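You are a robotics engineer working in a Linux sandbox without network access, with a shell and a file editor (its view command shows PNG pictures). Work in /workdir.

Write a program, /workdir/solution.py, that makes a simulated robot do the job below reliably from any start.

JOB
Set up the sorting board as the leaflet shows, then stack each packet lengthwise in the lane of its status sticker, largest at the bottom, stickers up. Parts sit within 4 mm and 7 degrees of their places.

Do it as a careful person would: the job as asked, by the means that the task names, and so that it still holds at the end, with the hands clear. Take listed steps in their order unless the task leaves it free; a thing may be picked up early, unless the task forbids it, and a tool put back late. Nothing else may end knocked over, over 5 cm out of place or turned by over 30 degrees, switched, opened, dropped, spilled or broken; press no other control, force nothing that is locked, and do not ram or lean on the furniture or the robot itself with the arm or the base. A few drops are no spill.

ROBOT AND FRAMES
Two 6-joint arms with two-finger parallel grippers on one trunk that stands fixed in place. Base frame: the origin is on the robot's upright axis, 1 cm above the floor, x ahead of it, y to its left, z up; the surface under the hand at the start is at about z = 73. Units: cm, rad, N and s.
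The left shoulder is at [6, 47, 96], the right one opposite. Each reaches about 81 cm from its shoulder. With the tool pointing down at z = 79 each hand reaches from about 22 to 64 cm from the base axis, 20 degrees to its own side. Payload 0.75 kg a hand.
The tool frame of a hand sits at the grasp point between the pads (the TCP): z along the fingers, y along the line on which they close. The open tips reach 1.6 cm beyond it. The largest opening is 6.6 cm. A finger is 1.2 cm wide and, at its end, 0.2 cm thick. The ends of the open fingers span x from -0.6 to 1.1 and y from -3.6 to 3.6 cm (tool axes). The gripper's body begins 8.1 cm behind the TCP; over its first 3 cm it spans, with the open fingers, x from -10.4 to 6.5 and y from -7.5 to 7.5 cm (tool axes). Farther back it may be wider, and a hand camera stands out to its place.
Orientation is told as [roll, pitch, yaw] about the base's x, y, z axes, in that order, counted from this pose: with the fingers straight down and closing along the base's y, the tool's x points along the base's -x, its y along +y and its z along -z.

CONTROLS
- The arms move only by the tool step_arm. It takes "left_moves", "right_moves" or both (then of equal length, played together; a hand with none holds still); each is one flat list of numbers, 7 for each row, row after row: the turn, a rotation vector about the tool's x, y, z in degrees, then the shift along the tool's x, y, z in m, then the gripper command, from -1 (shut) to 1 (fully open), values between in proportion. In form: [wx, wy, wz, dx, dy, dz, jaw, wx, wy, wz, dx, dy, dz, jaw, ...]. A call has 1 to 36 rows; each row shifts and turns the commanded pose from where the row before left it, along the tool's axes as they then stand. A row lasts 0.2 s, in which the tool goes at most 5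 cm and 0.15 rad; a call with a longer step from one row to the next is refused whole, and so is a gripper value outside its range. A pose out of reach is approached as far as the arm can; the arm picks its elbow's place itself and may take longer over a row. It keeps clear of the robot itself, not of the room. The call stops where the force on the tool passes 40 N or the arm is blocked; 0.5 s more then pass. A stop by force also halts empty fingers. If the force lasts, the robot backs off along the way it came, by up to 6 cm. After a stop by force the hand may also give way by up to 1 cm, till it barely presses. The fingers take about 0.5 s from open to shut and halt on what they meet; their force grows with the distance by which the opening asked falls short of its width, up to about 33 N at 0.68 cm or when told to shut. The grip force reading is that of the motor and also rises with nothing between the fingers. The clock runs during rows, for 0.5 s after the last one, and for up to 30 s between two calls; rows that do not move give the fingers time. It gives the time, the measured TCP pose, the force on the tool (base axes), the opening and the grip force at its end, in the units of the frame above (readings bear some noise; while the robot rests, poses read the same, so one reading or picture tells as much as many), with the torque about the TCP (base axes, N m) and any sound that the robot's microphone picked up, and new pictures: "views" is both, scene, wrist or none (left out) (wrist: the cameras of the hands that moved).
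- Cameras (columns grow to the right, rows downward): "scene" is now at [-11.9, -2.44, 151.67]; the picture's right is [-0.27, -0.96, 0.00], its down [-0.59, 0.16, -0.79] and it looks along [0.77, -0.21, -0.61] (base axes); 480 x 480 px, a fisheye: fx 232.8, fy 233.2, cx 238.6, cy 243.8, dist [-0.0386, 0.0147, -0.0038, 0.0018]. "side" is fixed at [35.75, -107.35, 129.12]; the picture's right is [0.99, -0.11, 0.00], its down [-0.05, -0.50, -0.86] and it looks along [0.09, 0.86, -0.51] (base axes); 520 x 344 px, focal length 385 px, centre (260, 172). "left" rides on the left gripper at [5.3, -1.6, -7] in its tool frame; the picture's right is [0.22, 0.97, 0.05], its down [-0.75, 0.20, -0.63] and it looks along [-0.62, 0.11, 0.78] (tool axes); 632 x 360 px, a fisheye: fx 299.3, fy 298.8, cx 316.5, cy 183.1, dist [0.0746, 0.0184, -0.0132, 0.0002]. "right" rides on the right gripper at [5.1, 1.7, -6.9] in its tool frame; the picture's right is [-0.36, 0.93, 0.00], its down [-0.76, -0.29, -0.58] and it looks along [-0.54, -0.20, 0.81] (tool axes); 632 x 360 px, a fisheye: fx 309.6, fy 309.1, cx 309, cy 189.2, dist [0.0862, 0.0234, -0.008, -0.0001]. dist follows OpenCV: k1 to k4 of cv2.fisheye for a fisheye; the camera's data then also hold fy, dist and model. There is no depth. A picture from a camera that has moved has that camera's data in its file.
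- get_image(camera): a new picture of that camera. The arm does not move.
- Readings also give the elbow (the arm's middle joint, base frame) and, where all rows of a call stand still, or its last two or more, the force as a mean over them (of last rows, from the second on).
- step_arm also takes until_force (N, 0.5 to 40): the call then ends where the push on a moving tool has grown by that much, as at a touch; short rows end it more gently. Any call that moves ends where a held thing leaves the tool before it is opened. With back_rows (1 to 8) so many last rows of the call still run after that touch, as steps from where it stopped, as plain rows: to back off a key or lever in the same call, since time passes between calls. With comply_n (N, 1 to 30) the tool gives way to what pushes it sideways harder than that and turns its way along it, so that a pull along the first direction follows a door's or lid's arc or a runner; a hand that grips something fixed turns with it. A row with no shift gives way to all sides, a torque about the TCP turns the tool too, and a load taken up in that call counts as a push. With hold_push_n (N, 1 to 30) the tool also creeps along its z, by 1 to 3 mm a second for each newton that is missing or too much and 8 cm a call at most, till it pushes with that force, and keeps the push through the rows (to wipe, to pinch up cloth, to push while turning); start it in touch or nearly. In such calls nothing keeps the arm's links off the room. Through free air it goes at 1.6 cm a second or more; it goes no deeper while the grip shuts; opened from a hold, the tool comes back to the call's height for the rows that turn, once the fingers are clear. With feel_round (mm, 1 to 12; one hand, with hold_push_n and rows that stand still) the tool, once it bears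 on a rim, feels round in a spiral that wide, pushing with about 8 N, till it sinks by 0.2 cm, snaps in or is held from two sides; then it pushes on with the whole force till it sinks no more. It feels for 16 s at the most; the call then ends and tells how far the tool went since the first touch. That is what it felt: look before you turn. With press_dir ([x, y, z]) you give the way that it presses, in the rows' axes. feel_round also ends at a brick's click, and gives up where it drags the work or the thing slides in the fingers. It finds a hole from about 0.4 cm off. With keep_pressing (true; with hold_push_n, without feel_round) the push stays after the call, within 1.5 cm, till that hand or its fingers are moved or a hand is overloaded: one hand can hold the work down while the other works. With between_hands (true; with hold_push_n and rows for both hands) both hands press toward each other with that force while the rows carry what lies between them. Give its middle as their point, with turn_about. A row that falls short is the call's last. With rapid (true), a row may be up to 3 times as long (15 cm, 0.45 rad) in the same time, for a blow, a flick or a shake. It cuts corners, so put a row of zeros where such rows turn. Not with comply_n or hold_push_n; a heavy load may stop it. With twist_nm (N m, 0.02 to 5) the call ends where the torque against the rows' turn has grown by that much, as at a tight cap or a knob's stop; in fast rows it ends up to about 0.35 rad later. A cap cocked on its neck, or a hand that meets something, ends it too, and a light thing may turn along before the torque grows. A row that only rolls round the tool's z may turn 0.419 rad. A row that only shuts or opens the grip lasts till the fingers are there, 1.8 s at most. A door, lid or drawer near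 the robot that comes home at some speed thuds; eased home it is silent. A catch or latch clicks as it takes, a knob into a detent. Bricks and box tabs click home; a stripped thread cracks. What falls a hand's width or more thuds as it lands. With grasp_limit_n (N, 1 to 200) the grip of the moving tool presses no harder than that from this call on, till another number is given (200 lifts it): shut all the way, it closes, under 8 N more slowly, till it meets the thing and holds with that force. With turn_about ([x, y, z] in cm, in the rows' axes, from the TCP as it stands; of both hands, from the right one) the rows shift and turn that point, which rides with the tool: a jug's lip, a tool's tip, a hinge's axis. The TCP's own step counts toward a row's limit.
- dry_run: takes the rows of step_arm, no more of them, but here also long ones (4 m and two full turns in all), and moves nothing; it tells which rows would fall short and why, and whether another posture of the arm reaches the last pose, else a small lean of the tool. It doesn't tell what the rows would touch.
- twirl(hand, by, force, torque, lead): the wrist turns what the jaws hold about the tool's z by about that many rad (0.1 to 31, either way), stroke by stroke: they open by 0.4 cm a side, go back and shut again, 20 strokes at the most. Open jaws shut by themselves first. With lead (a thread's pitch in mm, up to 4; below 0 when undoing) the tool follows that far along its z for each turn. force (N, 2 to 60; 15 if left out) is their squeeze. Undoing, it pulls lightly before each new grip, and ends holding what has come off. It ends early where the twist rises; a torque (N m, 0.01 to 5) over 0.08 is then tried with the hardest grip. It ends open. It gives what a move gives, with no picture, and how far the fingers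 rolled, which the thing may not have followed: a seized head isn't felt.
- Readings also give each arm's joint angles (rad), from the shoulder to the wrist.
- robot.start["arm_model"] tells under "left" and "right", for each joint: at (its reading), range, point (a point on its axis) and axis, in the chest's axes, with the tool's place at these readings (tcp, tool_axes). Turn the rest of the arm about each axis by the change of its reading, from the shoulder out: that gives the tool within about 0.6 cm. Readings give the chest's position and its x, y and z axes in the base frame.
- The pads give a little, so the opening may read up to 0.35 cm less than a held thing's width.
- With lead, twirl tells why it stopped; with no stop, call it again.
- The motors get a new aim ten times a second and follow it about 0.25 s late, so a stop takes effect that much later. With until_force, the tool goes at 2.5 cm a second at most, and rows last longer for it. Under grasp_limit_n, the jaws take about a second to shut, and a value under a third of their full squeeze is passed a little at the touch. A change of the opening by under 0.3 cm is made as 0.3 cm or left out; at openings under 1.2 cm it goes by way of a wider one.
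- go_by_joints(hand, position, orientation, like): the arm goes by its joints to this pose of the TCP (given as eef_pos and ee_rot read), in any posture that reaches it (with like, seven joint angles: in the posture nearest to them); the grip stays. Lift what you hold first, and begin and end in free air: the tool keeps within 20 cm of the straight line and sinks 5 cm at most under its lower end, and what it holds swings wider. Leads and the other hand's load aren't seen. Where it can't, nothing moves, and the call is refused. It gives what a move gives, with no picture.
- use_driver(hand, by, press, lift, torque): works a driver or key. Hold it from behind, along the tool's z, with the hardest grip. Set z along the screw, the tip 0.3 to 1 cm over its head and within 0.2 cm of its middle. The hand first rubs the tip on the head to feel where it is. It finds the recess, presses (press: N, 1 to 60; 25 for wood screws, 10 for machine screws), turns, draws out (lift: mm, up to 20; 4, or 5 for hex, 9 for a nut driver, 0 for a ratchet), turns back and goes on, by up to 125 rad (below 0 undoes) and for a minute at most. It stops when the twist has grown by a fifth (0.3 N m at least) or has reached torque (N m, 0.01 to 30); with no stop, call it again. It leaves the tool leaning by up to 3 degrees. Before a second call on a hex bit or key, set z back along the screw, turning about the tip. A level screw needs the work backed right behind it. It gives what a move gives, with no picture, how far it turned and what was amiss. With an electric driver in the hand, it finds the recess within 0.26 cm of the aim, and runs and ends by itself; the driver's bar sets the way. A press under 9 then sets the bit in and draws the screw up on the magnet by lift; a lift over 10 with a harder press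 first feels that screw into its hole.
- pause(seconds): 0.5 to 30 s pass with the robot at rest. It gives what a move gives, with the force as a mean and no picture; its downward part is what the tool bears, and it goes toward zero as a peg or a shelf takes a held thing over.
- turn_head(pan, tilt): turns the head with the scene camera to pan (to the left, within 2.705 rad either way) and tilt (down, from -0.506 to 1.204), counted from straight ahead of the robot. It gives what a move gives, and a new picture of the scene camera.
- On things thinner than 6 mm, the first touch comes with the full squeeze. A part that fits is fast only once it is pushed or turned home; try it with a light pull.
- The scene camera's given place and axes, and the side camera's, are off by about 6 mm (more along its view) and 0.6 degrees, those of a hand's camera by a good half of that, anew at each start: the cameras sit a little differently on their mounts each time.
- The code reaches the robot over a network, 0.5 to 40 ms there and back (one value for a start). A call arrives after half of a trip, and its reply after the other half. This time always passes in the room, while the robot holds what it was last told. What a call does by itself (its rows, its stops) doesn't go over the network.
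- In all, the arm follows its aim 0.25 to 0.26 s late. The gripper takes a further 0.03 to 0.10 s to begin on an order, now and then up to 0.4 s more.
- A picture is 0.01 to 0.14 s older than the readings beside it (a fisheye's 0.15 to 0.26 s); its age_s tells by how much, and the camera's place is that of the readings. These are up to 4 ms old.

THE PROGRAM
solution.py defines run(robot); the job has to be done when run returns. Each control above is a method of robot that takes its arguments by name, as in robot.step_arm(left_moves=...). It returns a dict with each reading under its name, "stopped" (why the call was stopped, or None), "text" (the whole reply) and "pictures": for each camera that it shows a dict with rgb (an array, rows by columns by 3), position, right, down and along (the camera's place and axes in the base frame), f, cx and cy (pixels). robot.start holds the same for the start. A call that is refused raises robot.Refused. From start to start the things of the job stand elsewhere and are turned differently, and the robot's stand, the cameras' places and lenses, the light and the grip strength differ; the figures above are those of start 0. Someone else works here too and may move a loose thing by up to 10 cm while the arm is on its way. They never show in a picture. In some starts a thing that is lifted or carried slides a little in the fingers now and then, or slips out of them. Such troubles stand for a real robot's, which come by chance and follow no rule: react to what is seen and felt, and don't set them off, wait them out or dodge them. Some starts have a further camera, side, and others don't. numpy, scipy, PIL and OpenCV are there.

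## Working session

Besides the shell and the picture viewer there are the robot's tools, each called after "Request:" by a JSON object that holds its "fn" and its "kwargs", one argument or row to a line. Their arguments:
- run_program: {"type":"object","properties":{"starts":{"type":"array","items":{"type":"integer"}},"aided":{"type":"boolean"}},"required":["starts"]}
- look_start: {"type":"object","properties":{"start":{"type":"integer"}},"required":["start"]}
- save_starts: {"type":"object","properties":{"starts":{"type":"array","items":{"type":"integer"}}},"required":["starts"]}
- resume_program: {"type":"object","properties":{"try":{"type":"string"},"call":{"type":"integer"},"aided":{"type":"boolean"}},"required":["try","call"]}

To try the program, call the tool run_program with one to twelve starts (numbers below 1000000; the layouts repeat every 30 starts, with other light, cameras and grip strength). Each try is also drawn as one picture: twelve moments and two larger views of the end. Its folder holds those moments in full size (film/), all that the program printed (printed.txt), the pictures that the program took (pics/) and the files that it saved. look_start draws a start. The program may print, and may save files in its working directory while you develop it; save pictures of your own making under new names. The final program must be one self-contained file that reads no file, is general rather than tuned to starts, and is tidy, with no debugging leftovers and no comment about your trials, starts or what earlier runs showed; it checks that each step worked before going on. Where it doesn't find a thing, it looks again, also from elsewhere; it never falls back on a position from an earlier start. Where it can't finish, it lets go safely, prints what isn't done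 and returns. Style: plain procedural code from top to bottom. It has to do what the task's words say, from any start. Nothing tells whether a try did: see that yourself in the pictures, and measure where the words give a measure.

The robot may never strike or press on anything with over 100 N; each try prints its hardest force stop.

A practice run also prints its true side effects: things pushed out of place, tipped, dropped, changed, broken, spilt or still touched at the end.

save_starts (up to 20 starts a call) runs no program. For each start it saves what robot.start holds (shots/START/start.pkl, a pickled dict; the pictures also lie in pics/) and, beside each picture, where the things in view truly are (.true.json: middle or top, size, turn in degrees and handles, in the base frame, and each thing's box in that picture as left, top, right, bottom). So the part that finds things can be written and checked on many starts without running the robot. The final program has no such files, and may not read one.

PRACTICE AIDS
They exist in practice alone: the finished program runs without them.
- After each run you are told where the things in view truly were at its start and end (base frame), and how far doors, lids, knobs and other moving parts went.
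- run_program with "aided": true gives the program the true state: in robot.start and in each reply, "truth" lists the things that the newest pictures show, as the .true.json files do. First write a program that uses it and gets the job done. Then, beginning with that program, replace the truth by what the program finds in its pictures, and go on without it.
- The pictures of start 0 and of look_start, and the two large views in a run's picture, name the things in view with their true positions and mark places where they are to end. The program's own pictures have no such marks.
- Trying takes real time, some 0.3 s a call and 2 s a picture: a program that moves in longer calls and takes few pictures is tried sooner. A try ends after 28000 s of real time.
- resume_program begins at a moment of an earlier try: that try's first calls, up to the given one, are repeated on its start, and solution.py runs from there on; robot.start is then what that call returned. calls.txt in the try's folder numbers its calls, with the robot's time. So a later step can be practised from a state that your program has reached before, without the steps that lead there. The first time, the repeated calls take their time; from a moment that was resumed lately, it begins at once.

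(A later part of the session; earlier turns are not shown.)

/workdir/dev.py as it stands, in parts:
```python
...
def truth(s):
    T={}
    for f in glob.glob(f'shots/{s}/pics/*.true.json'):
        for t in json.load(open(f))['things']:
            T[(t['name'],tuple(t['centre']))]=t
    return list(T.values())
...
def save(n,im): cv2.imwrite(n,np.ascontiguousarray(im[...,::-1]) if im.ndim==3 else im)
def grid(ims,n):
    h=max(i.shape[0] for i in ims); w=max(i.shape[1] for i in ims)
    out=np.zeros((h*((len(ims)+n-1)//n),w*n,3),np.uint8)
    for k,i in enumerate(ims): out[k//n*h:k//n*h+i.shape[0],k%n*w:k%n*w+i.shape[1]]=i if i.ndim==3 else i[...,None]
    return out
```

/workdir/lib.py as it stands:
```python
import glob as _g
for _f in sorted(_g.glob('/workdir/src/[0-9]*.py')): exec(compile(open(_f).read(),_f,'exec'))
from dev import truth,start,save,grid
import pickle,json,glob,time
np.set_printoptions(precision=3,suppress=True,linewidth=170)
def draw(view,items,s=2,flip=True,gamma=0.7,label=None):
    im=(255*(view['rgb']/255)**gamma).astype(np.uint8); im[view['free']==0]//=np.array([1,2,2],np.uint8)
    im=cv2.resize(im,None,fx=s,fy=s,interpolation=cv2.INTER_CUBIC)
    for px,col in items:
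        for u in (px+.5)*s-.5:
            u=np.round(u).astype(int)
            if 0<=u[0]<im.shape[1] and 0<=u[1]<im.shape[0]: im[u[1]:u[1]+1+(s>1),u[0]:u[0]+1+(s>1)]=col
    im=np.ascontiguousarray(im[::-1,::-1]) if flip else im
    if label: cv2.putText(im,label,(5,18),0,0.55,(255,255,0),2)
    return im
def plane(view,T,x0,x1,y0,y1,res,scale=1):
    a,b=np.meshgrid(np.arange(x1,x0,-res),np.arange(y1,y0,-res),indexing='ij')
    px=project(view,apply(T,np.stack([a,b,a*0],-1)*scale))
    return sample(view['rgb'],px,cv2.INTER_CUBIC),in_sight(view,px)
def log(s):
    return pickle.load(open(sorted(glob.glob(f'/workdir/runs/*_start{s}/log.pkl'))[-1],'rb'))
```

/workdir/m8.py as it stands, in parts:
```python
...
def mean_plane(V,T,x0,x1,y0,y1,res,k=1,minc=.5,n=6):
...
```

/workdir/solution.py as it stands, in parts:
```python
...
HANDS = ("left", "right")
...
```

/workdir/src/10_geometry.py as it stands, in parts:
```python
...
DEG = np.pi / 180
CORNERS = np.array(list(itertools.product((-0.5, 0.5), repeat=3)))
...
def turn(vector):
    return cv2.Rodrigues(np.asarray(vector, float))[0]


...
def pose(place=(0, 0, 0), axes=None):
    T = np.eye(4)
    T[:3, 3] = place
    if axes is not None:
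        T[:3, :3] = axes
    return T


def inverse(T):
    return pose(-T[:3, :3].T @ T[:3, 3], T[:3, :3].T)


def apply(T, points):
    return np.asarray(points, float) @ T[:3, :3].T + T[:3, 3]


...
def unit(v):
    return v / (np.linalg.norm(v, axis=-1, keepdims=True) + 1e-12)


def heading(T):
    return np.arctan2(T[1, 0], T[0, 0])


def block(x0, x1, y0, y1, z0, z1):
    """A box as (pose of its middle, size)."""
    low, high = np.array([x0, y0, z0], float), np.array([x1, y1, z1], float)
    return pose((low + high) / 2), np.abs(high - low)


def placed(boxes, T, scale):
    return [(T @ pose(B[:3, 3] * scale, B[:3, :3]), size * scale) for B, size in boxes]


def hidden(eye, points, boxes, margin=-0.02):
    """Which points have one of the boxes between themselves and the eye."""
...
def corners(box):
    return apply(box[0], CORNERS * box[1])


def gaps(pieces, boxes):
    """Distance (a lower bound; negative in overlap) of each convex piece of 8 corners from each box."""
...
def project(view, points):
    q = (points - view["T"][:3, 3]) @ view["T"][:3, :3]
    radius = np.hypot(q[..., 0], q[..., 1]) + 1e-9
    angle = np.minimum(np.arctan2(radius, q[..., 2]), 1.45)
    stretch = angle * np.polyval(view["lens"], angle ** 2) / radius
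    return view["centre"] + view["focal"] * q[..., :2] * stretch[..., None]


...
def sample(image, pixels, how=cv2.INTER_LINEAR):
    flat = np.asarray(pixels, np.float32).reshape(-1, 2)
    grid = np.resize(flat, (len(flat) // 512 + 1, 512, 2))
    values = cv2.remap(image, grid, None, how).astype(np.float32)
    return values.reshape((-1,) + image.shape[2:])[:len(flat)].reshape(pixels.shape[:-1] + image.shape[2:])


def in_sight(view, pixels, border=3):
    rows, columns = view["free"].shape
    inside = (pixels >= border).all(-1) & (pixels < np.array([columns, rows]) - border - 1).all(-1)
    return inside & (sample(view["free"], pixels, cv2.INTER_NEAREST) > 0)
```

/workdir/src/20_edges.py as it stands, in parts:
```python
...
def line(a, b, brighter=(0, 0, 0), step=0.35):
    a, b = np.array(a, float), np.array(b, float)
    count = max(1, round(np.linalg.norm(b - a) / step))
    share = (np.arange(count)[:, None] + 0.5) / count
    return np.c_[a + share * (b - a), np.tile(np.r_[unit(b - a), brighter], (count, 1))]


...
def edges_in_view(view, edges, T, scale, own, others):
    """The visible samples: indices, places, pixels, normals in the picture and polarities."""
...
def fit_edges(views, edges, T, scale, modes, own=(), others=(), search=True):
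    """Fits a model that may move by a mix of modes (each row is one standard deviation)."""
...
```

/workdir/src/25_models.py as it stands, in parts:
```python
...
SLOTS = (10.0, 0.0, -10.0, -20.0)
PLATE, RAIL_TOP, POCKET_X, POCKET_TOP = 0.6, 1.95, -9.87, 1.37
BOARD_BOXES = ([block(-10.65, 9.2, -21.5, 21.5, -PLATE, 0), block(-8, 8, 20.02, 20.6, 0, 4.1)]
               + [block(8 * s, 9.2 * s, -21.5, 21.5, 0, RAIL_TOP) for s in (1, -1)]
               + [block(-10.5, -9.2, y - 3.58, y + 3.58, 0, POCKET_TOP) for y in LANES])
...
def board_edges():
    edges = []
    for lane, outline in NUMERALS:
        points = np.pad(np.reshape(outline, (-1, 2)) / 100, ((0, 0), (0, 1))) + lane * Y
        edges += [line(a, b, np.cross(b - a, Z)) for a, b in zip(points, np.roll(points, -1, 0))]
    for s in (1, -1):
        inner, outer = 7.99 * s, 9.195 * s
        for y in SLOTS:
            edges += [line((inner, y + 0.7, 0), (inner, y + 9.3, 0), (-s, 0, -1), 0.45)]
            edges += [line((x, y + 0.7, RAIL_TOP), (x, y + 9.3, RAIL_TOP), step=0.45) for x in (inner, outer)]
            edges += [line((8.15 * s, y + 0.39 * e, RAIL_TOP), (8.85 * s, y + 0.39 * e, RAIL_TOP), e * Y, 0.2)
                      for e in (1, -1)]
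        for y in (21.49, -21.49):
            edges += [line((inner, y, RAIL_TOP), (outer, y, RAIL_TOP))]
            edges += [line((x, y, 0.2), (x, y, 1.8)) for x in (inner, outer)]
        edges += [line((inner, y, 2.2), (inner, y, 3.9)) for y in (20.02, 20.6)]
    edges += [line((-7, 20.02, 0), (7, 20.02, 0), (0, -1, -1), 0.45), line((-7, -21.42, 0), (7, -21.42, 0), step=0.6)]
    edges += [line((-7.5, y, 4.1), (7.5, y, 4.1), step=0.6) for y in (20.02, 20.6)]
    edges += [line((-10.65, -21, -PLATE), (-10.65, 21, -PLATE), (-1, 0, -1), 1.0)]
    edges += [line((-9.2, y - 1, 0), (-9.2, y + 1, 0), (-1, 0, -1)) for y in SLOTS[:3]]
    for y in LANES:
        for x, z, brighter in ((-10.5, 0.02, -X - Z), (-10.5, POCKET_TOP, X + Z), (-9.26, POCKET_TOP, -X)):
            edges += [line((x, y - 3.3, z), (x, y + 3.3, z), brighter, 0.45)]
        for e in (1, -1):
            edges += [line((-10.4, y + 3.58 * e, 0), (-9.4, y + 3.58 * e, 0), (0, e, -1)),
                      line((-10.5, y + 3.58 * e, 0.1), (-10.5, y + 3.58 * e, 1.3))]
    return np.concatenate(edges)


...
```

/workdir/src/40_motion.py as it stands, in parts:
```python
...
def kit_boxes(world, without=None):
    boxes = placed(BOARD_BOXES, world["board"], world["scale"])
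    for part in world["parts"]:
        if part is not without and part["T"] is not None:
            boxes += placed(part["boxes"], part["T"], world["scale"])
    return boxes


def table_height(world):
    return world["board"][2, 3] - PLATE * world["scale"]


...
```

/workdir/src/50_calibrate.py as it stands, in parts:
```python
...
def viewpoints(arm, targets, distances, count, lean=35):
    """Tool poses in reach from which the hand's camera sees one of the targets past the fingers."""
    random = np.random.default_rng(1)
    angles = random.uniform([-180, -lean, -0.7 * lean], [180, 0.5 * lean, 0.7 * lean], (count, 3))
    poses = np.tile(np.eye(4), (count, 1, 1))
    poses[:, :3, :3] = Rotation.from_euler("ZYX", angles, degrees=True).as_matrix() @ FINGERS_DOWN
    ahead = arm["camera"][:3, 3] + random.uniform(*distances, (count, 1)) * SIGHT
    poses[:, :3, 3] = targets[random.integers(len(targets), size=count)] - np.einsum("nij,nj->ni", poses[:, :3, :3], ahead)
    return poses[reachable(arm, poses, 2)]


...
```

View /workdir/v/a.png

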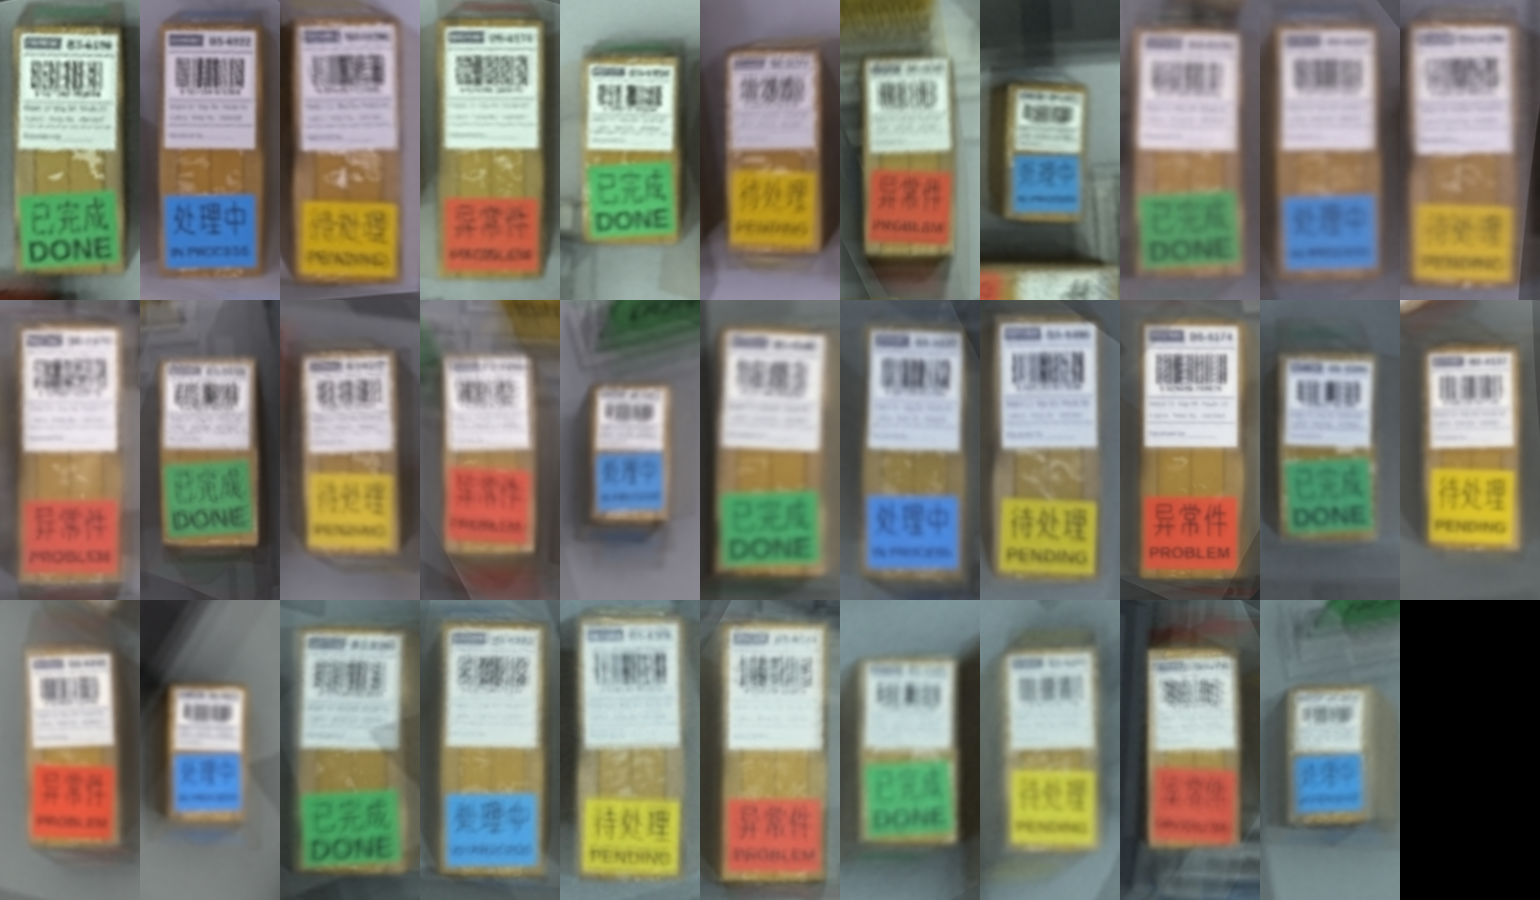

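```bash
cd /workdir
cat > m9.py <<'E'
from m8 import *
P=pickle.load(open('pk.pkl','rb'))
img=np.full((800,1000,3),255,np.uint8); sides=[]; signs=[]; divs=[]; OUT={}
def put(c,col):
    u=np.log((c[0]+8)/(c[1]+8)); v=np.log((c[2]+8)/(c[1]+8))
    cv2.circle(img,(int(450+u*300),int(280-v*300)),2,col,-1)
for t in np.arange(-1.5,1.8,.25):
    cv2.line(img,(int(450+t*300),0),(int(450+t*300),800),(200,)*3 if t else (0,0,0)); cv2.line(img,(0,int(280-t*300)),(1000,int(280-t*300)),(200,)*3 if t else (0,0,0))
COL={'done':(0,170,0),'pending':(230,200,0),'process':(0,80,255),'problem':(255,0,0),'green':(0,255,160),'yellow':(160,200,0),'blue':(0,200,255),'red':(255,0,200)}
def patch(V,T,a,b,col):
    g=np.stack(np.meshgrid(np.linspace(-a,a,8),np.linspace(-b,b,8),[0]),-1).reshape(-1,3)
    for v in V:
        if unit(v['T'][:3,3]-T[:3,3])@T[:3,2]<.3: continue
        px=project(v,apply(T,g))
        if in_sight(v,px).all(): put(np.median(sample(v['rgb'],px),0)*v['gain'],col)
for s in (4,6,2,8):
    L=log(s); w=L['w']; V=L['views']+L['cal']; k=w['scale']; th=w['board'][2,3]-.85*k
    g=apply(w['board'],np.stack(np.meshgrid(np.linspace(-6,6,8),np.linspace(-18,16,20),[0]),-1).reshape(-1,3))
    for h in HANDS:
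        c=[np.median(sample(v['rgb'],project(v,g))[in_sight(v,project(v,g))],0) for v in L['cal'] if v['hand']==h]
        c=np.array(c); print(s,h,np.median(c,0),c.mean(1).round(),np.log(c[:,[0,2]]/c[:,1:2]).std(0)); c=np.median(c,0)
        for v in V:
            if v['hand']==h: v['gain']=c.mean()/c
    d=[]
    for (s_,n),(T,sz) in P.items():
        if s_!=s: continue
        t=[t for t in truth(s) if t['name']==n][0]; d.append((t['centre'][:2],T[:2,3]))
        patch(V,T@pose((0,-sz[1]/2+2,sz[2])),1.3,1.2,COL[n.split()[-2]])
        if 'large' in n: patch(V,T@pose((0,-1.1,sz[2])),2,.7,(150,90,0))
        patch(V,T@pose((0,1,sz[2])),1.2,.7,(120,120,120))
        for e in (1,-1):
            F=T@pose((e*sz[0]/2,0,sz[2]*.6),turn(Y*e*np.pi/2)); patch(V,F,.6,2.5,(0,0,0))
        if s==4 and ('large done' in n or 'small' in n or 'medium problem' in n):
            for a in range(4):
                R=turn(Z*a*np.pi/2)@np.c_[Z,-Y,X]; sides.append(mean_plane(V,T@pose(R[:,2]*sz/2+Z*sz[2]/2,R),-3,3,-7,7,.05,k,.25,2))
    A=cv2.estimateAffinePartial2D(np.array([a for a,b in d]),np.array([b for a,b in d]))[0]
    for i,t in enumerate(truth(s)):
        T=pose((*(A@[*t['centre'][:2],1]),th),turn((t['yaw']*DEG+A[1,0])*Z))
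        if 'sign' in t['name']:
            OUT[s,t['name'],i]=T
            for e in (1,-1):
                F=T@pose((0,e*.25,3.4*k),np.c_[Z,X*e,Y*e]); patch(V,F,2,2,COL[t['name'].split()[0]])
                if s in(4,2): signs.append(mean_plane(V,F,-4,4,-4,4,.05,k,.25,2))
        if 'divider' in t['name']:
            OUT[s,t['name'],i]=T
            if s in (4,2):
                for z in (.2,5): divs.append(mean_plane(V,T@pose(Z*z*k),-2.2,2.2,-10.5,10.5,.05,k,.6,10))
pickle.dump(OUT,open('sd.pkl','wb'))
save('v/a.png',img); save('v/b.png',(255*(np.concatenate([np.pad(g,((0,0),(0,1700-g.shape[1]),(0,0))) for g in (grid(sides,6),grid(signs,8),grid(divs,4))])/255)**.75).astype(np.uint8))
E
python3 m9.py
```

```text
4 left [208.  231.5 212.5] [217. 202. 218. 211. 221. 221. 212. 208. 223.] [0.004 0.003]
4 right [173.  166.  174.5] [158. 162. 160. 179. 171. 171. 172. 150. 180. 179.] [0.006 0.003]
6 left [164. 162. 164.] [156. 175. 174. 163. 169. 166. 157. 163. 163.] [0.003 0.004]
6 right [148.5 144.  149.5] [152. 138. 142. 152. 143. 159. 151. 159. 136. 143.] [0.003 0.003]
2 left [209. 210. 205.] [208. 219. 206. 215. 212. 184. 204. 205. 216.] [0.002 0.004]
2 right [164.5 175.5 185. ] [159. 191. 173. 177. 196. 172. 173. 185. 183. 152.] [0.003 0.002]
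8 left [195.5 216.  211.5] [197. 214. 201. 216. 195. 219. 185. 208. 224.] [0.005 0.003]
8 right [161.  182.5 180. ] [173. 195. 163. 161. 171. 176. 177. 176. 180. 159.] [0.004 0.004]
```

View /workdir/v/a.png

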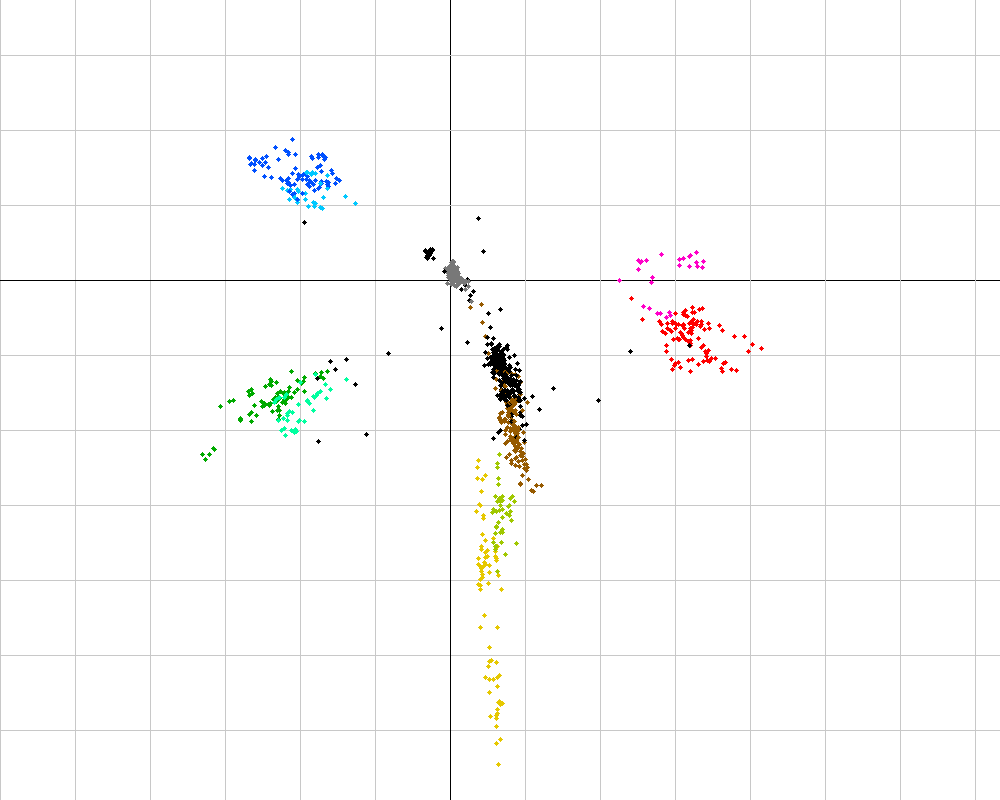

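View /workdir/v/b.png

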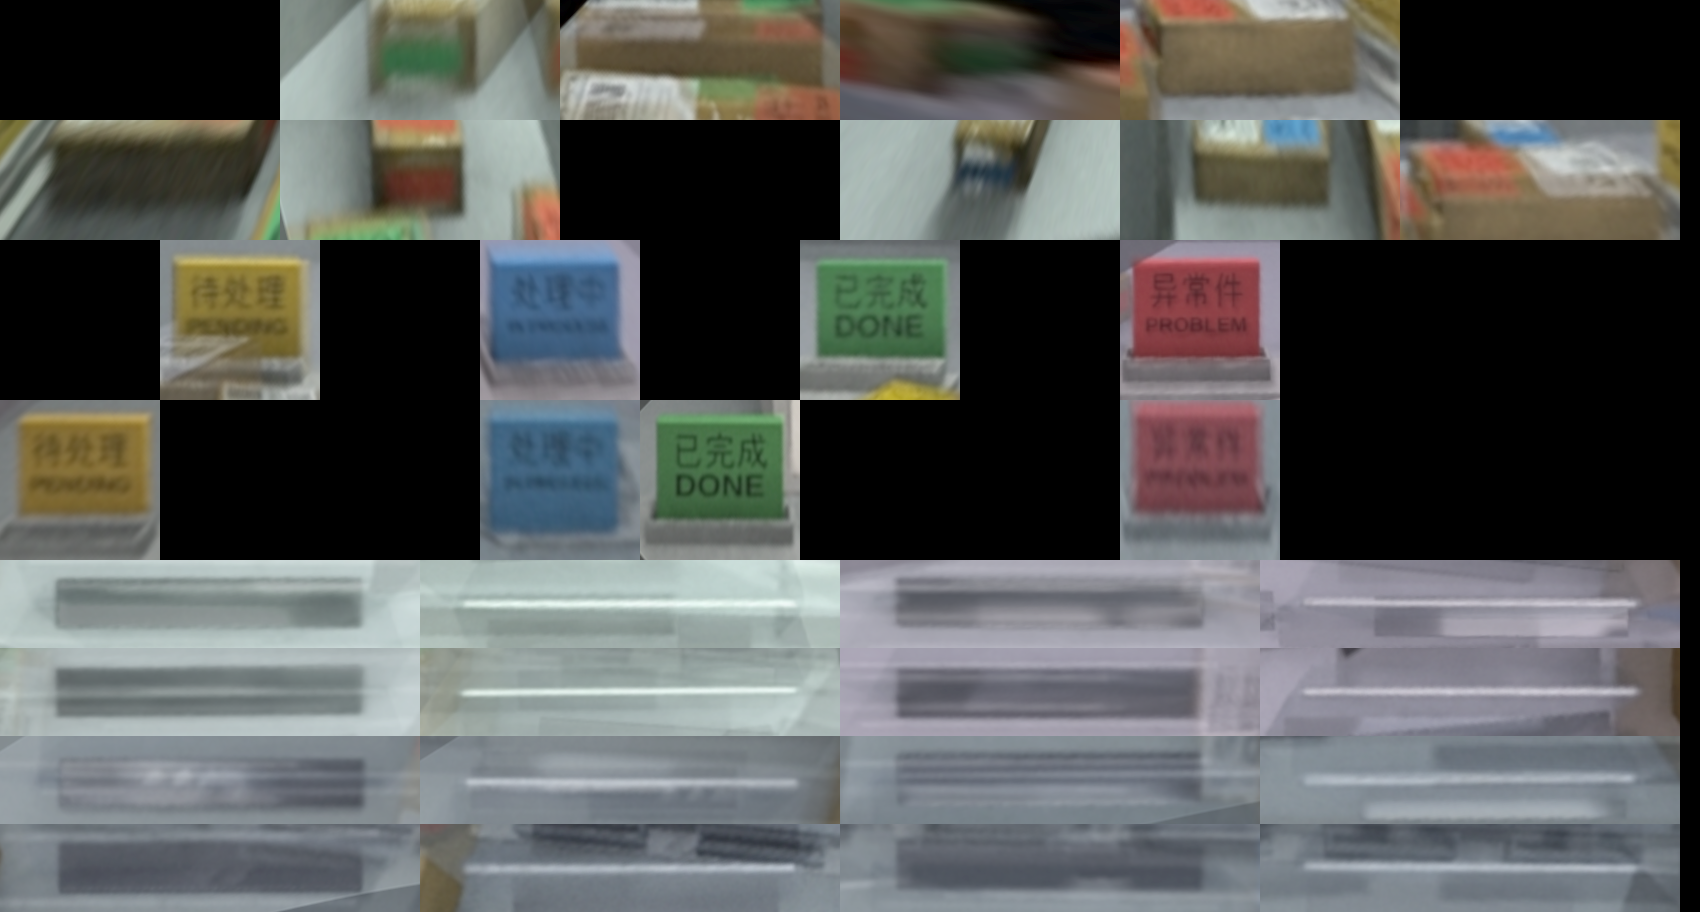

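```bash
cd /workdir && cat > m10.py <<'E'
from m8 import *
D=pickle.load(open('sd.pkl','rb')); c=[]
for s in (4,6,2,8):
    L=log(s); w=L['w']; V=L['views']+L['cal']; k=w['scale']
    for (s_,n,i),T in D.items():
        if s_!=s or 'div' not in n: continue
        for e in (1,-1):
            F=T@pose((e*.15,0,2.5*k),np.c_[Z,-Y*e,X*e])
            for v in V:
                d=v['T'][:3,3]-F[:3,3]; cs=unit(d)@F[:3,2]
                if cs<.3: continue
                im,ok=plane(v,F,-4,3.5,-10,10,.04,k)
                if ok.mean()>.8: c.append((-cs/np.linalg.norm(d)**2,im))
c.sort(key=lambda a:a[0])
save('v/a.png',grid([np.clip((i-i.mean((0,1)))*2.2+128,0,255).astype(np.uint8) for _,i in c[:12]],3))
E
python3 m10.py
```

```text
(no output)
```

View /workdir/v/a.png

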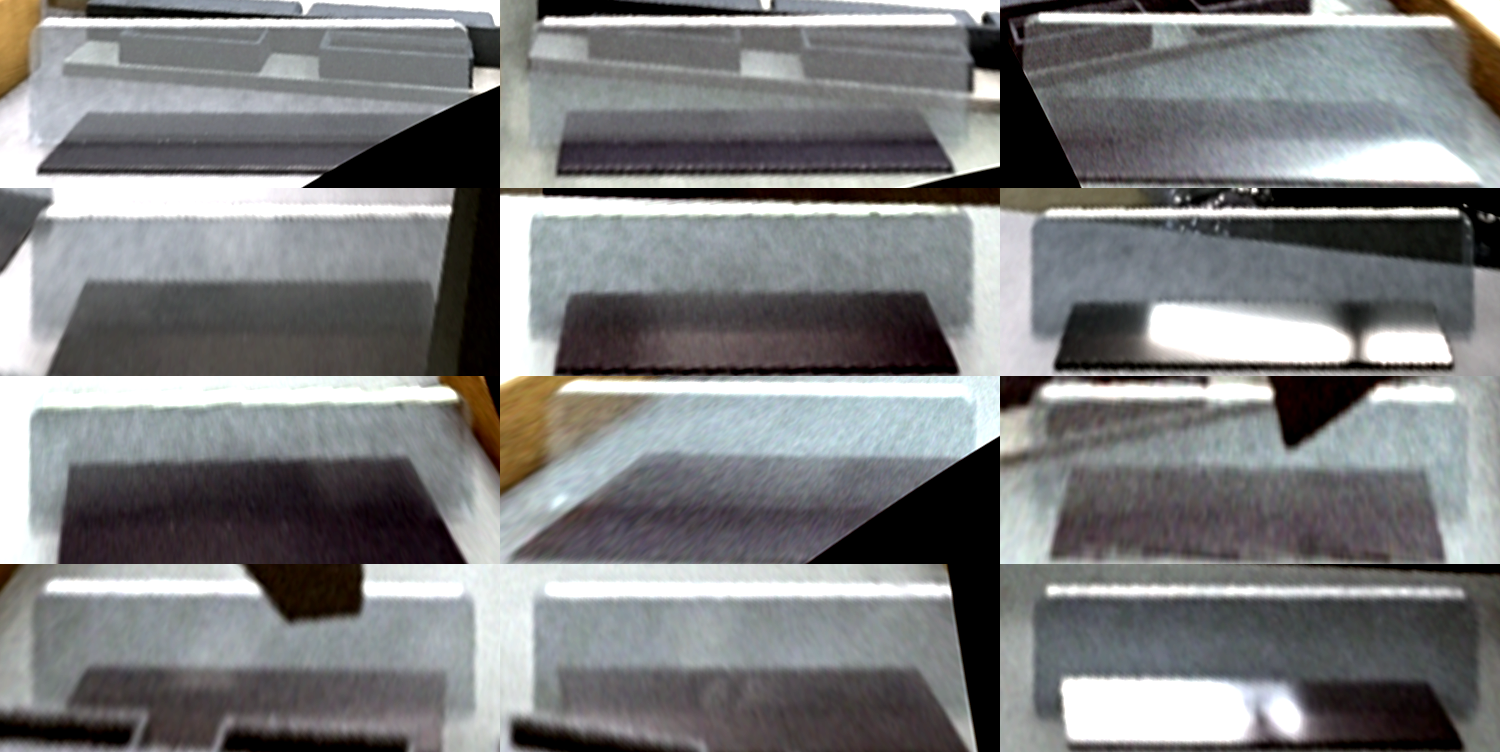

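```bash
cd /workdir
cat > src/27_parts.py <<'E'
COLOURS = ("yellow", "blue", "green", "red")
PLAIN, BROWN = 4, 5
PACKETS = {"large": {"yellow": (5.52, 13.4, 4.2), "blue": (5.29, 12.82, 4.6), "green": (5.62, 12.5, 4.4),
                     "red": (5.39, 13.11, 4.8)},
           "medium": {"yellow": (4.9, 10.4, 3.4), "green": (5.0, 9.51, 3.6), "red": (4.8, 10.12, 4.0)},
           "small": {"yellow": (4.1, 7.0, 3.0), "blue": (4.1, 7.0, 3.0), "green": (4.1, 7.0, 3.0),
                     "red": (4.1, 7.0, 3.0)}}
SIGN_SIZE, DIVIDER_SIZE = (0.5, 6.4, 5.8), (2.4, 17.7, 5.0)
FOOT_LENGTH, FOOT_TOP, SHEET, RACK_PLATE = 15.2, 0.15, 0.3, 0.5
FACES_DOWN = [np.eye(3)] + [turn(a * DEG) for a in (90 * Y, -90 * Y, 180 * Y, 90 * X, -90 * X)]


# A part's frame lies in the middle of its underside, with y along its length. Its skin has one
# row for each sample: place (3), outward normal (3), paint, and a weight that is negative for
# samples beside the part, where that paint should not be seen.

def outline(x, y0, y1, z, inside=0):
    """Edges of a level rectangle whose inside is brighter (1), darker (-1) or either (0)."""
    points = np.array([(-x, y0, z), (x, y0, z), (x, y1, z), (-x, y1, z)])
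    return [line(a, b, inside * np.cross(Z, b - a), 0.3) for a, b in zip(points, np.roll(points, -1, 0))]


def box_edges(size):
    x, y, z = size[0] / 2, size[1] / 2, size[2]
    uprights = [line((a, b, 0), (a, b, z), step=0.3) for a in (x, -x) for b in (y, -y)]
    return outline(x, -y, y, 0) + outline(x, -y, y, z) + uprights


def box_skin(size, paint):
    rows, half = [], np.array(size) / 2
    for normal in (X, Y, Z, -X, -Y, -Z):
        span = np.maximum(half - 0.8, 0) * (normal == 0)
        for offset in itertools.product(*(np.linspace(-s, s, int(s / 0.55) + 1) for s in span)):
            place = offset + half * (normal + Z)
            if paint(place, normal) is not None:
                rows.append([*place, *normal, paint(place, normal), 0.4 if paint(place, normal) == PLAIN else 1])
                outward = np.sign(offset) * np.isclose(np.abs(offset), span)
                if outward.any() and paint(place, normal) != PLAIN:
                    rows.append([*(place + 1.4 * outward), *normal, paint(place, normal), -0.8])
    return np.array(rows)


def make_part(name, kind, colour, size, edges, skin):
    box = block(-size[0] / 2, size[0] / 2, -size[1] / 2, size[1] / 2, 0, size[2])
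    return {"name": name, "kind": kind, "colour": colour, "size": np.array(size), "boxes": [box], "opaque": [box],
            "edges": np.concatenate(edges), "skin": skin, "rests": FACES_DOWN, "T": None, "goal": None}


def make_packet(grade, colour):
    size, code = PACKETS[grade][colour], COLOURS.index(colour)
    x, y, z = size[0] / 2 - 0.38, size[1] / 2 - 0.38, size[2]
    sticker_end = min(3.8 - y, -0.2)

    def paint(place, normal):
        if normal[2] > 0:
            return code if place[1] < sticker_end else PLAIN if place[1] > 0 else BROWN
        return BROWN if normal[1] == 0 else code if abs(place[0]) < 1.4 and place[2] < z - 1.6 else None

    edges = box_edges(size) + outline(x, 0, y, z, 1) + outline(x, -y, sticker_end, z)
    return make_part(f"{grade} {colour} packet", "packet", colour, size, edges, box_skin(size, paint))


def make_sign(colour):
    skin = box_skin(SIGN_SIZE, lambda place, normal: COLOURS.index(colour) if normal[0] else None)
    return make_part(f"{colour} sign", "sign", colour, SIGN_SIZE, box_edges(SIGN_SIZE), skin)


def make_divider(number):
    x, y, z = np.array(DIVIDER_SIZE) * [0.5, 0.5, 1]
    edges = (outline(x, -FOOT_LENGTH / 2, FOOT_LENGTH / 2, FOOT_TOP / 2, -1) + outline(SHEET / 2, 0.5 - y, y - 0.5, z, 1)
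             + [line((0, end, 0.3), (0, end, z - 0.5), step=0.6) for end in (y, -y)])
    part = make_part(f"divider {number}", "divider", None, DIVIDER_SIZE, edges, np.zeros((0, 8)))
    lying = np.pi / 2 + np.arctan((x - SHEET / 2) / z)
    part.update(opaque=[], rests=[np.eye(3), turn(lying * Y), turn(-lying * Y)],
                boxes=[block(-SHEET / 2, SHEET / 2, -y, y, 0, z),
                       block(-x, x, -FOOT_LENGTH / 2, FOOT_LENGTH / 2, 0, FOOT_TOP)])
    return part


def make_parts():
    return ([make_packet(grade, colour) for grade in PACKETS for colour in PACKETS[grade]]
            + [make_sign(colour) for colour in COLOURS] + [make_divider(i + 1) for i in range(len(SLOTS))])


E
cat > src/60_find.py <<'E'
# ---------------------------------------------------------------- finding parts

CELL = 0.5


def paints(rgb, white):
    """The paint of each pixel, by its hue: an index into COLOURS, PLAIN or BROWN."""
    r, g, b = np.moveaxis(np.log(cv2.GaussianBlur(rgb, (0, 0), 0.8) * (white.mean() / white) + 8), -1, 0)
    hue, depth = np.arctan2(b - g, r - g) / DEG, np.hypot(r - g, b - g)
    out = np.full(hue.shape, PLAIN, np.uint8)
    for paint, low, high, least in ((BROWN, -85, -38, 0.17), (0, -100, -73.5, 0.52), (1, 110, 175, 0.3),
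                                    (2, -170, -115, 0.28), (3, -32, 25, 0.35)):
        out[(hue > low) & (hue < high) & (depth > least)] = paint
    return out


def gather_evidence(views, low, high):
    """For each cell of a block of space: the share of views that show each paint there, and the
    strength and doubled direction of the level edges on which the views agree."""
    x, y, levels = (np.arange(a, b, CELL) for a, b in zip(low, high))
    floor = np.stack(np.meshgrid(x, y, [0.0], indexing="ij"), -1)[:, :, 0]
    fine = (3 * len(y), 3 * len(x))
    votes = np.zeros((len(levels), len(x), len(y), 8), np.float32)
    relief = np.zeros((len(levels),) + fine[::-1], np.float32)
    for view in views:
        grey = np.log(view["rgb"].mean(2, np.float32) + 15)
        detail = np.tanh((cv2.GaussianBlur(grey, (0, 0), 0.8) - cv2.GaussianBlur(grey, (0, 0), 2.5)) / 0.05)
        for i, z in enumerate(levels):
            ray = view["T"][:3, 3] - floor - z * Z
            pixels = project(view, floor + z * Z).astype(np.float32)
            weight = np.float32(in_sight(view, pixels) * np.clip(unit(ray)[..., 2] - 0.45, 0, 0.35))
            votes[i] += np.eye(8, dtype=np.float32)[cv2.remap(view["paint"], pixels, None, 0)] * weight[..., None]
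            relief[i] += (cv2.remap(detail, cv2.resize(pixels, fine), None, cv2.INTER_LINEAR)
                          * cv2.resize(cv2.erode(weight, None), fine))
    for i in range(len(levels)):
        total = votes[i].sum(-1) + 0.1
        votes[i] /= total[..., None]
        dx, dy = np.gradient(cv2.GaussianBlur(relief[i] / cv2.resize(total + 0.3, fine), (0, 0), 0.7))
        tensor = cv2.GaussianBlur(np.dstack([dy * dy - dx * dx, -2 * dx * dy, dx * dx + dy * dy]), (0, 0), 1.5)
        votes[i, ..., 6:] = (tensor[..., :2] / (tensor[..., 2:] + 0.08 ** 2))[1::3, 1::3]
    return {"low": np.array(low), "cells": np.ascontiguousarray(votes.transpose(1, 2, 0, 3))}


def likeness(evidence, part, axes, places):
    """How well the evidence agrees with the part in each of many poses."""
    cells = evidence["cells"]
    rows = part["skin"] if part["colour"] else part["edges"][::3]
    spots = np.tensordot(axes, rows[:, :3] * evidence["scale"], (2, 1)) + (places - evidence["low"])[..., None]
    index = 8 * np.ravel_multi_index(np.moveaxis((spots / CELL + 0.5).astype(int), 1, 0), cells.shape[:3], "clip")
    if not part["colour"]:
        u, v = np.moveaxis(axes[:, :2] @ rows[:, 3:6].T, 1, 0)
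        return (cells.take(index + 6) * (u * u - v * v) + cells.take(index + 7) * 2 * u * v).mean(1)
    weight = rows[:, 7] * np.maximum(axes[:, 2] @ rows[:, 3:6].T - 0.3, part["kind"] == "sign")
    return (cells.take(index + rows[:, 6].astype(int)) * weight).sum(1) / (np.maximum(weight, 0).sum(1) + 1)


def resting(world, part, axes):
    """How high the part's origin lies above its lowest corner, for one or many orientations."""
    points = np.concatenate([corners(box) for box in part["boxes"]]) * world["scale"]
    return -(axes[..., 2, :] @ points.T).min(-1)


def guess_poses(world, evidence, part, rests, rough):
    """Likely poses, best first: on the table, or (rough) also tilted and on top of other things."""
    random, cells, count = np.random.default_rng(2), evidence["cells"], 6000 if part["colour"] else 40000
    rows = part["skin"][(part["skin"][:, 7] == 1)] if part["colour"] else part["edges"]
    floor = table_height(world) + RACK_PLATE * (part["kind"] == "sign") / 2
    axes = Rotation.from_euler("z", random.uniform(-np.pi, np.pi, count)).as_matrix() @ random.choice(rests, count)
    tilts = random.normal(size=(count, 3)) * [0.25, 0.25, 0] * rough * (random.random((count, 1)) < 0.6)
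    axes = Rotation.from_rotvec(tilts).as_matrix() @ axes
    upward = axes[:, 2] @ rows[:, 3:6].T * (part["kind"] == "packet")
    anchor = rows[(upward + 0.3 * random.random(upward.shape)).argmax(1)]
    lever = np.einsum("nij,nj->ni", axes, anchor[:, :3] * world["scale"])
    channel = anchor[:, 6].astype(int) if part["colour"] else np.full(count, 6)
    places = np.zeros((count, 3))
    for c in np.unique(channel):
        chance = (evidence["open"] * (cells[..., c] if c < 6 else np.linalg.norm(cells[..., 6:], axis=-1)) ** 4).ravel()
        picks = np.searchsorted(np.cumsum(chance, dtype=float)[:-1], random.random((channel == c).sum()) * chance.sum())
        places[channel == c] = evidence["low"] + CELL * np.transpose(np.unravel_index(picks, cells.shape[:3]))
    places -= lever
    for stride, keep in ((1.0, 60), (0.7, 40), (0.5, 30), (0.3, 20), (0.2, 20), (0, 12)):
        lowest = floor + resting(world, part, axes)
        places[:, 2] = np.maximum(places[:, 2], lowest) if rough else lowest
        score = likeness(evidence, part, axes, places)
        best = []
        for i in np.argsort(-score)[:1500]:
            if len(best) < keep and (np.linalg.norm(places[best] - places[i], axis=1)
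                                     + 2 * np.abs(axes[best][:, :, 2] - axes[i][:, 2]).sum(1) > 2.5 - 2 * stride).all():
                best.append(i)
        if not stride:
            return [(score[i], pose(places[i], axes[i])) for i in best]
        noise = random.normal(size=(len(best), 40, 6)) * stride * [1, 1, rough, 0.15 * rough, 0.15 * rough, 0.15]
        noise[:, 0] = 0
        places = np.repeat(places[best], 40, 0) + noise[..., :3].reshape(-1, 3)
        axes = Rotation.from_rotvec(noise[..., 3:].reshape(-1, 3)).as_matrix() @ np.repeat(axes[best], 40, 0)


def paint_match(world, views, part, T, others):
    """The share of the part's visible skin that shows the right paint."""
    skin, right, seen = part["skin"][part["skin"][:, 7] > 0], 0, 1e-6
    points = apply(T, skin[:, :3] * world["scale"])
    for view in views:
        pixels, eye = project(view, points), view["T"][:3, 3]
        facing = (unit(eye - points) * (skin[:, 3:6] @ T[:3, :3].T)).sum(1)
        weight = skin[:, 7] * np.maximum(facing - 0.1, 0) * in_sight(view, pixels) * ~hidden(eye, points, others)
        right += weight @ (sample(view["paint"], pixels, cv2.INTER_NEAREST) == skin[:, 6])
        seen += weight.sum()
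    return right / seen


def best_views(world, views, part, T, others, count=6):
    def worth(view):
        _, points, _, _, _ = edges_in_view(view, part["edges"][::5], T, world["scale"], part["opaque"], others)
        return len(points) / np.linalg.norm(view["T"][:3, 3] - T[:3, 3]) ** 1.5

    return sorted(views, key=worth, reverse=True)[:count]


def screens(world, part, T):
    """The opaque boxes that may hide some of a part in this pose."""
    boxes = placed(BOARD_BOXES[1:], world["board"], world["scale"])
    for other in world["parts"]:
        if other is not part and other["T"] is not None:
            boxes += placed(other["opaque"], other["T"], world["scale"])
    near = gaps(apply(T, CORNERS * 2 * part["size"])[None], boxes)[0] < 12
    return [box for box, keep in zip(boxes, near) if keep]


def fit_part(world, views, part, T, spread):
    """Fits a part's edges about a pose; "score" tells how well its edges and its paints agree."""
    others = screens(world, part, T)
    views = best_views(world, views, part, T, others)
    fit = fit_edges(views, part["edges"], T, world["scale"], np.diag(spread), part["opaque"], others)
    fit["paint"] = paint_match(world, views, part, fit["T"], others) if part["colour"] else 0.85
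    fit["score"] = fit["support"] * fit["paint"] * (fit["count"] > 25)
    return fit


def is_vacant(world, part, T):
    pieces = np.array([corners(box) for box in placed(part["boxes"], T, world["scale"])])
    return gaps(pieces, kit_boxes(world, part)).min() > -0.7


def mark_open(world, evidence):
    """Notes which cells lie off all the things that are known."""
    shape = evidence["cells"].shape[:3]
    evidence.update(scale=world["scale"], open=np.ones(shape, bool))
    for box in kit_boxes(world):
        span = (corners((box[0], box[1] + 1.2)) - evidence["low"]) / CELL
        window = tuple(slice(*np.clip([int(a), int(b) + 2], 0, n)) for a, b, n in zip(span.min(0), span.max(0), shape))
        spots = evidence["low"] + CELL * np.moveaxis(np.mgrid[window], 0, -1)
        evidence["open"][window] &= (np.abs(apply(inverse(box[0]), spots)) > box[1] / 2 + [0.6, 0.6, 0]).any(-1)


def find_part(world, views, evidence, part, fallen=False):
    """The best fit of a part in the evidence, or None."""
    mark_open(world, evidence)
    guesses = guess_poses(world, evidence, part, part["rests"] if fallen else part["rests"][:1], fallen)
    guesses = [guess for guess in guesses if is_vacant(world, part, guess[1])]
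    tilt = 0.06 if fallen else 0.004
    fits = [{**fit_part(world, views, part, T, [0.3, 0.3, 0.2, tilt, tilt, 0.06]), "likeness": score}
            for score, T in guesses[:4] if score > max(0.25, 0.75 * guesses[0][0])]
    return max(fits, key=lambda fit: fit["score"], default=None)


E
python3 - <<'E'
p='/workdir/src/25_models.py'; s=open(p).read()
s=s.replace("PLATE, RAIL_TOP, POCKET_X, POCKET_TOP = 0.6,","PLATE, RAIL_TOP, POCKET_X, POCKET_TOP = 0.85,").replace("line((-10.65, -21, -PLATE), (-10.65, 21, -PLATE)","line((-10.65, -21, -0.6), (-10.65, 21, -0.6)")
open(p,'w').write(s.rstrip()+"\n")
E
cat >> lib.py <<'E'
def prep(s):
    L=log(s); w=L['w']; V=L['views']+L['cal']
    g=apply(w['board'],np.stack(np.meshgrid(np.linspace(-6,6,8),np.linspace(-18,16,20),[0]),-1).reshape(-1,3))
    for h in HANDS:
        c=np.median([np.median(sample(v['rgb'],project(v,g))[in_sight(v,project(v,g))],0) for v in L['cal'] if v['hand']==h],0)
        w['arms'][h]['white']=c
        for v in V+L['leaf']:
            if v['hand']==h: v['paint']=paints(v['rgb'],c)
    return L,w,V
E
cat > m11.py <<'E'
from lib import *
import sys
for s in map(int,sys.argv[1:]):
    L,w,V=prep(s); w['parts']=make_parts(); t0=time.time()
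    c=w['board'][:3,3]; ev=gather_evidence(V,(c[0]-36,c[1]-58,table_height(w)),(c[0]+28,c[1]+58,table_height(w)+6.7)); print('start',s,time.time()-t0)
    for p in w['parts']:
        t0=time.time(); f=find_part(w,V,ev,p)
        if f is None: print(p['name'],None); continue
        p['T']=f['T']; print('%-22s'%p['name'],f['T'][:2,3].round(1),'z %.2f yaw %.0f like %.2f sup %.2f paint %.2f n %d  %.1fs'%(f['T'][2,3]-table_height(w),heading(f['T'])/DEG,f['likeness'],f['support'],f['paint'],f['count'],time.time()-t0))
    pickle.dump(w,open(f'world{s}.pkl','wb'))
    C=ev['cells'][::-1,::-1]; pal=np.array([(255,255,0),(0,100,255),(0,200,0),(255,0,0),(90,90,90),(170,110,40)])
    im=[(C[:,:,i,:6]@pal).astype(np.uint8) for i in (6,9)]+[(np.linalg.norm(C[:,:,i,6:],axis=-1)*255).astype(np.uint8) for i in (0,10)]
    save('v/a.png',cv2.resize(grid(im,2),None,fx=3,fy=3,interpolation=0))
E
python3 m11.py 4 6
```

```text
start 4 3.126173734664917
large yellow packet    [ 33.1 -46.8] z 0.04 yaw -88 like 0.81 sup 0.53 paint 0.86 n 1979  1.3s
large blue packet      [ 36.3 -30. ] z -0.00 yaw 75 like 0.79 sup 0.57 paint 0.90 n 1958  1.5s
large green packet     [45.9 39.5] z 0.14 yaw 82 like 0.86 sup 0.53 paint 0.92 n 1521  0.7s
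large red packet       [44.5 29.9] z 0.06 yaw 77 like 0.78 sup 0.51 paint 0.96 n 1828  1.2s
medium yellow packet   [ 35.3 -38.9] z 0.02 yaw 83 like 0.86 sup 0.53 paint 0.92 n 1716  1.2s
medium green packet    [42.2 22.5] z 0.02 yaw 86 like 0.86 sup 0.47 paint 0.87 n 1550  1.3s
medium red packet      [59.6 34.1] z 0.03 yaw -100 like 0.87 sup 0.46 paint 0.96 n 1681  0.9s
small yellow packet    [59.7 21.9] z -0.36 yaw -12 like 0.74 sup 0.25 paint 0.58 n 1199  0.6s
small blue packet      [62.9 41.7] z 0.10 yaw -9 like 0.60 sup 0.47 paint 0.80 n 1128  0.6s
small green packet     [ 53.5 -43. ] z -0.21 yaw -157 like 0.71 sup 0.25 paint 0.68 n 1263  1.1s
small red packet       [ 67.  -30.9] z 0.14 yaw 138 like 0.80 sup 0.25 paint 0.72 n 1254  0.9s
yellow sign            [68.6 34.3] z 0.57 yaw -7 like 0.77 sup 0.62 paint 0.79 n 713  0.3s
blue sign              [ 59.5 -46.4] z 0.23 yaw -5 like 0.77 sup 0.52 paint 0.76 n 636  0.3s
green sign             [67.7 23.8] z 0.36 yaw 175 like 0.80 sup 0.66 paint 0.78 n 654  0.3s
red sign               [ 60.5 -35.9] z 0.41 yaw -5 like 0.73 sup 0.57 paint 0.84 n 690  0.3s
divider 1              [34.3  7.8] z 0.06 yaw -4 like 0.77 sup 0.72 paint 0.85 n 1168  1.7s
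divider 2              [34.3  7.8] z 0.06 yaw -4 like 0.77 sup 0.72 paint 0.85 n 1168  1.6s
divider 3              [34.3  7.8] z 0.06 yaw -4 like 0.77 sup 0.72 paint 0.85 n 1168  1.7s
divider 4              [34.3  7.8] z 0.06 yaw -4 like 0.77 sup 0.72 paint 0.85 n 1168  1.6s
start 6 3.1102638244628906
large yellow packet    [ 39.3 -60.9] z 0.06 yaw -88 like 0.76 sup 0.42 paint 0.87 n 1688  1.2s
large blue packet      [ 42.  -51.5] z 0.01 yaw -97 like 0.75 sup 0.46 paint 0.79 n 1862  1.2s
large green packet     [ 43.2 -40.8] z -0.03 yaw -93 like 0.88 sup 0.40 paint 1.00 n 1369  1.1s
large red packet       [34.6 10.2] z 0.03 yaw -87 like 0.84 sup 0.47 paint 0.90 n 1717  1.3s
medium yellow packet   [33.  18.4] z 0.04 yaw 102 like 0.86 sup 0.47 paint 0.88 n 1434  1.2s
medium green packet    [50.5 10.1] z -0.01 yaw -92 like 0.87 sup 0.45 paint 0.87 n 1544  0.8s
medium red packet      [51.5 18.3] z 0.09 yaw -85 like 0.86 sup 0.42 paint 0.97 n 1519  1.0s
small yellow packet    [ 55.9 -43.9] z -0.15 yaw -108 like 0.77 sup 0.34 paint 0.84 n 1219  0.8s
small blue packet      [48.3 30.6] z 0.13 yaw 78 like 0.77 sup 0.22 paint 0.68 n 1307  0.9s
small green packet     [ 57.  -58.4] z -0.45 yaw 166 like 0.68 sup 0.18 paint 0.65 n 1351  0.9s
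small red packet       [35.5 27.5] z -0.00 yaw -70 like 0.66 sup 0.35 paint 0.75 n 1225  1.1s
yellow sign            [60.2 15.4] z 0.57 yaw 3 like 0.71 sup 0.64 paint 0.78 n 665  0.3s
blue sign              [ 63.9 -44. ] z 0.39 yaw 180 like 0.73 sup 0.60 paint 0.77 n 700  0.3s
green sign             [58.7 26. ] z 0.59 yaw 1 like 0.80 sup 0.70 paint 1.00 n 654  0.3s
red sign               [ 63.3 -55.5] z 0.46 yaw -177 like 0.76 sup 0.53 paint 0.89 n 732  0.3s
divider 1              [ 31.6 -25.8] z 0.02 yaw -171 like 0.83 sup 0.63 paint 0.85 n 1264  1.7s
divider 2              [ 31.6 -25.8] z 0.03 yaw 9 like 0.83 sup 0.65 paint 0.85 n 1307  1.6s
divider 3              [ 31.6 -25.8] z 0.03 yaw 9 like 0.83 sup 0.65 paint 0.85 n 1307  1.7s
divider 4              [ 31.6 -25.8] z 0.03 yaw 9 like 0.83 sup 0.65 paint 0.85 n 1307  1.6s
```

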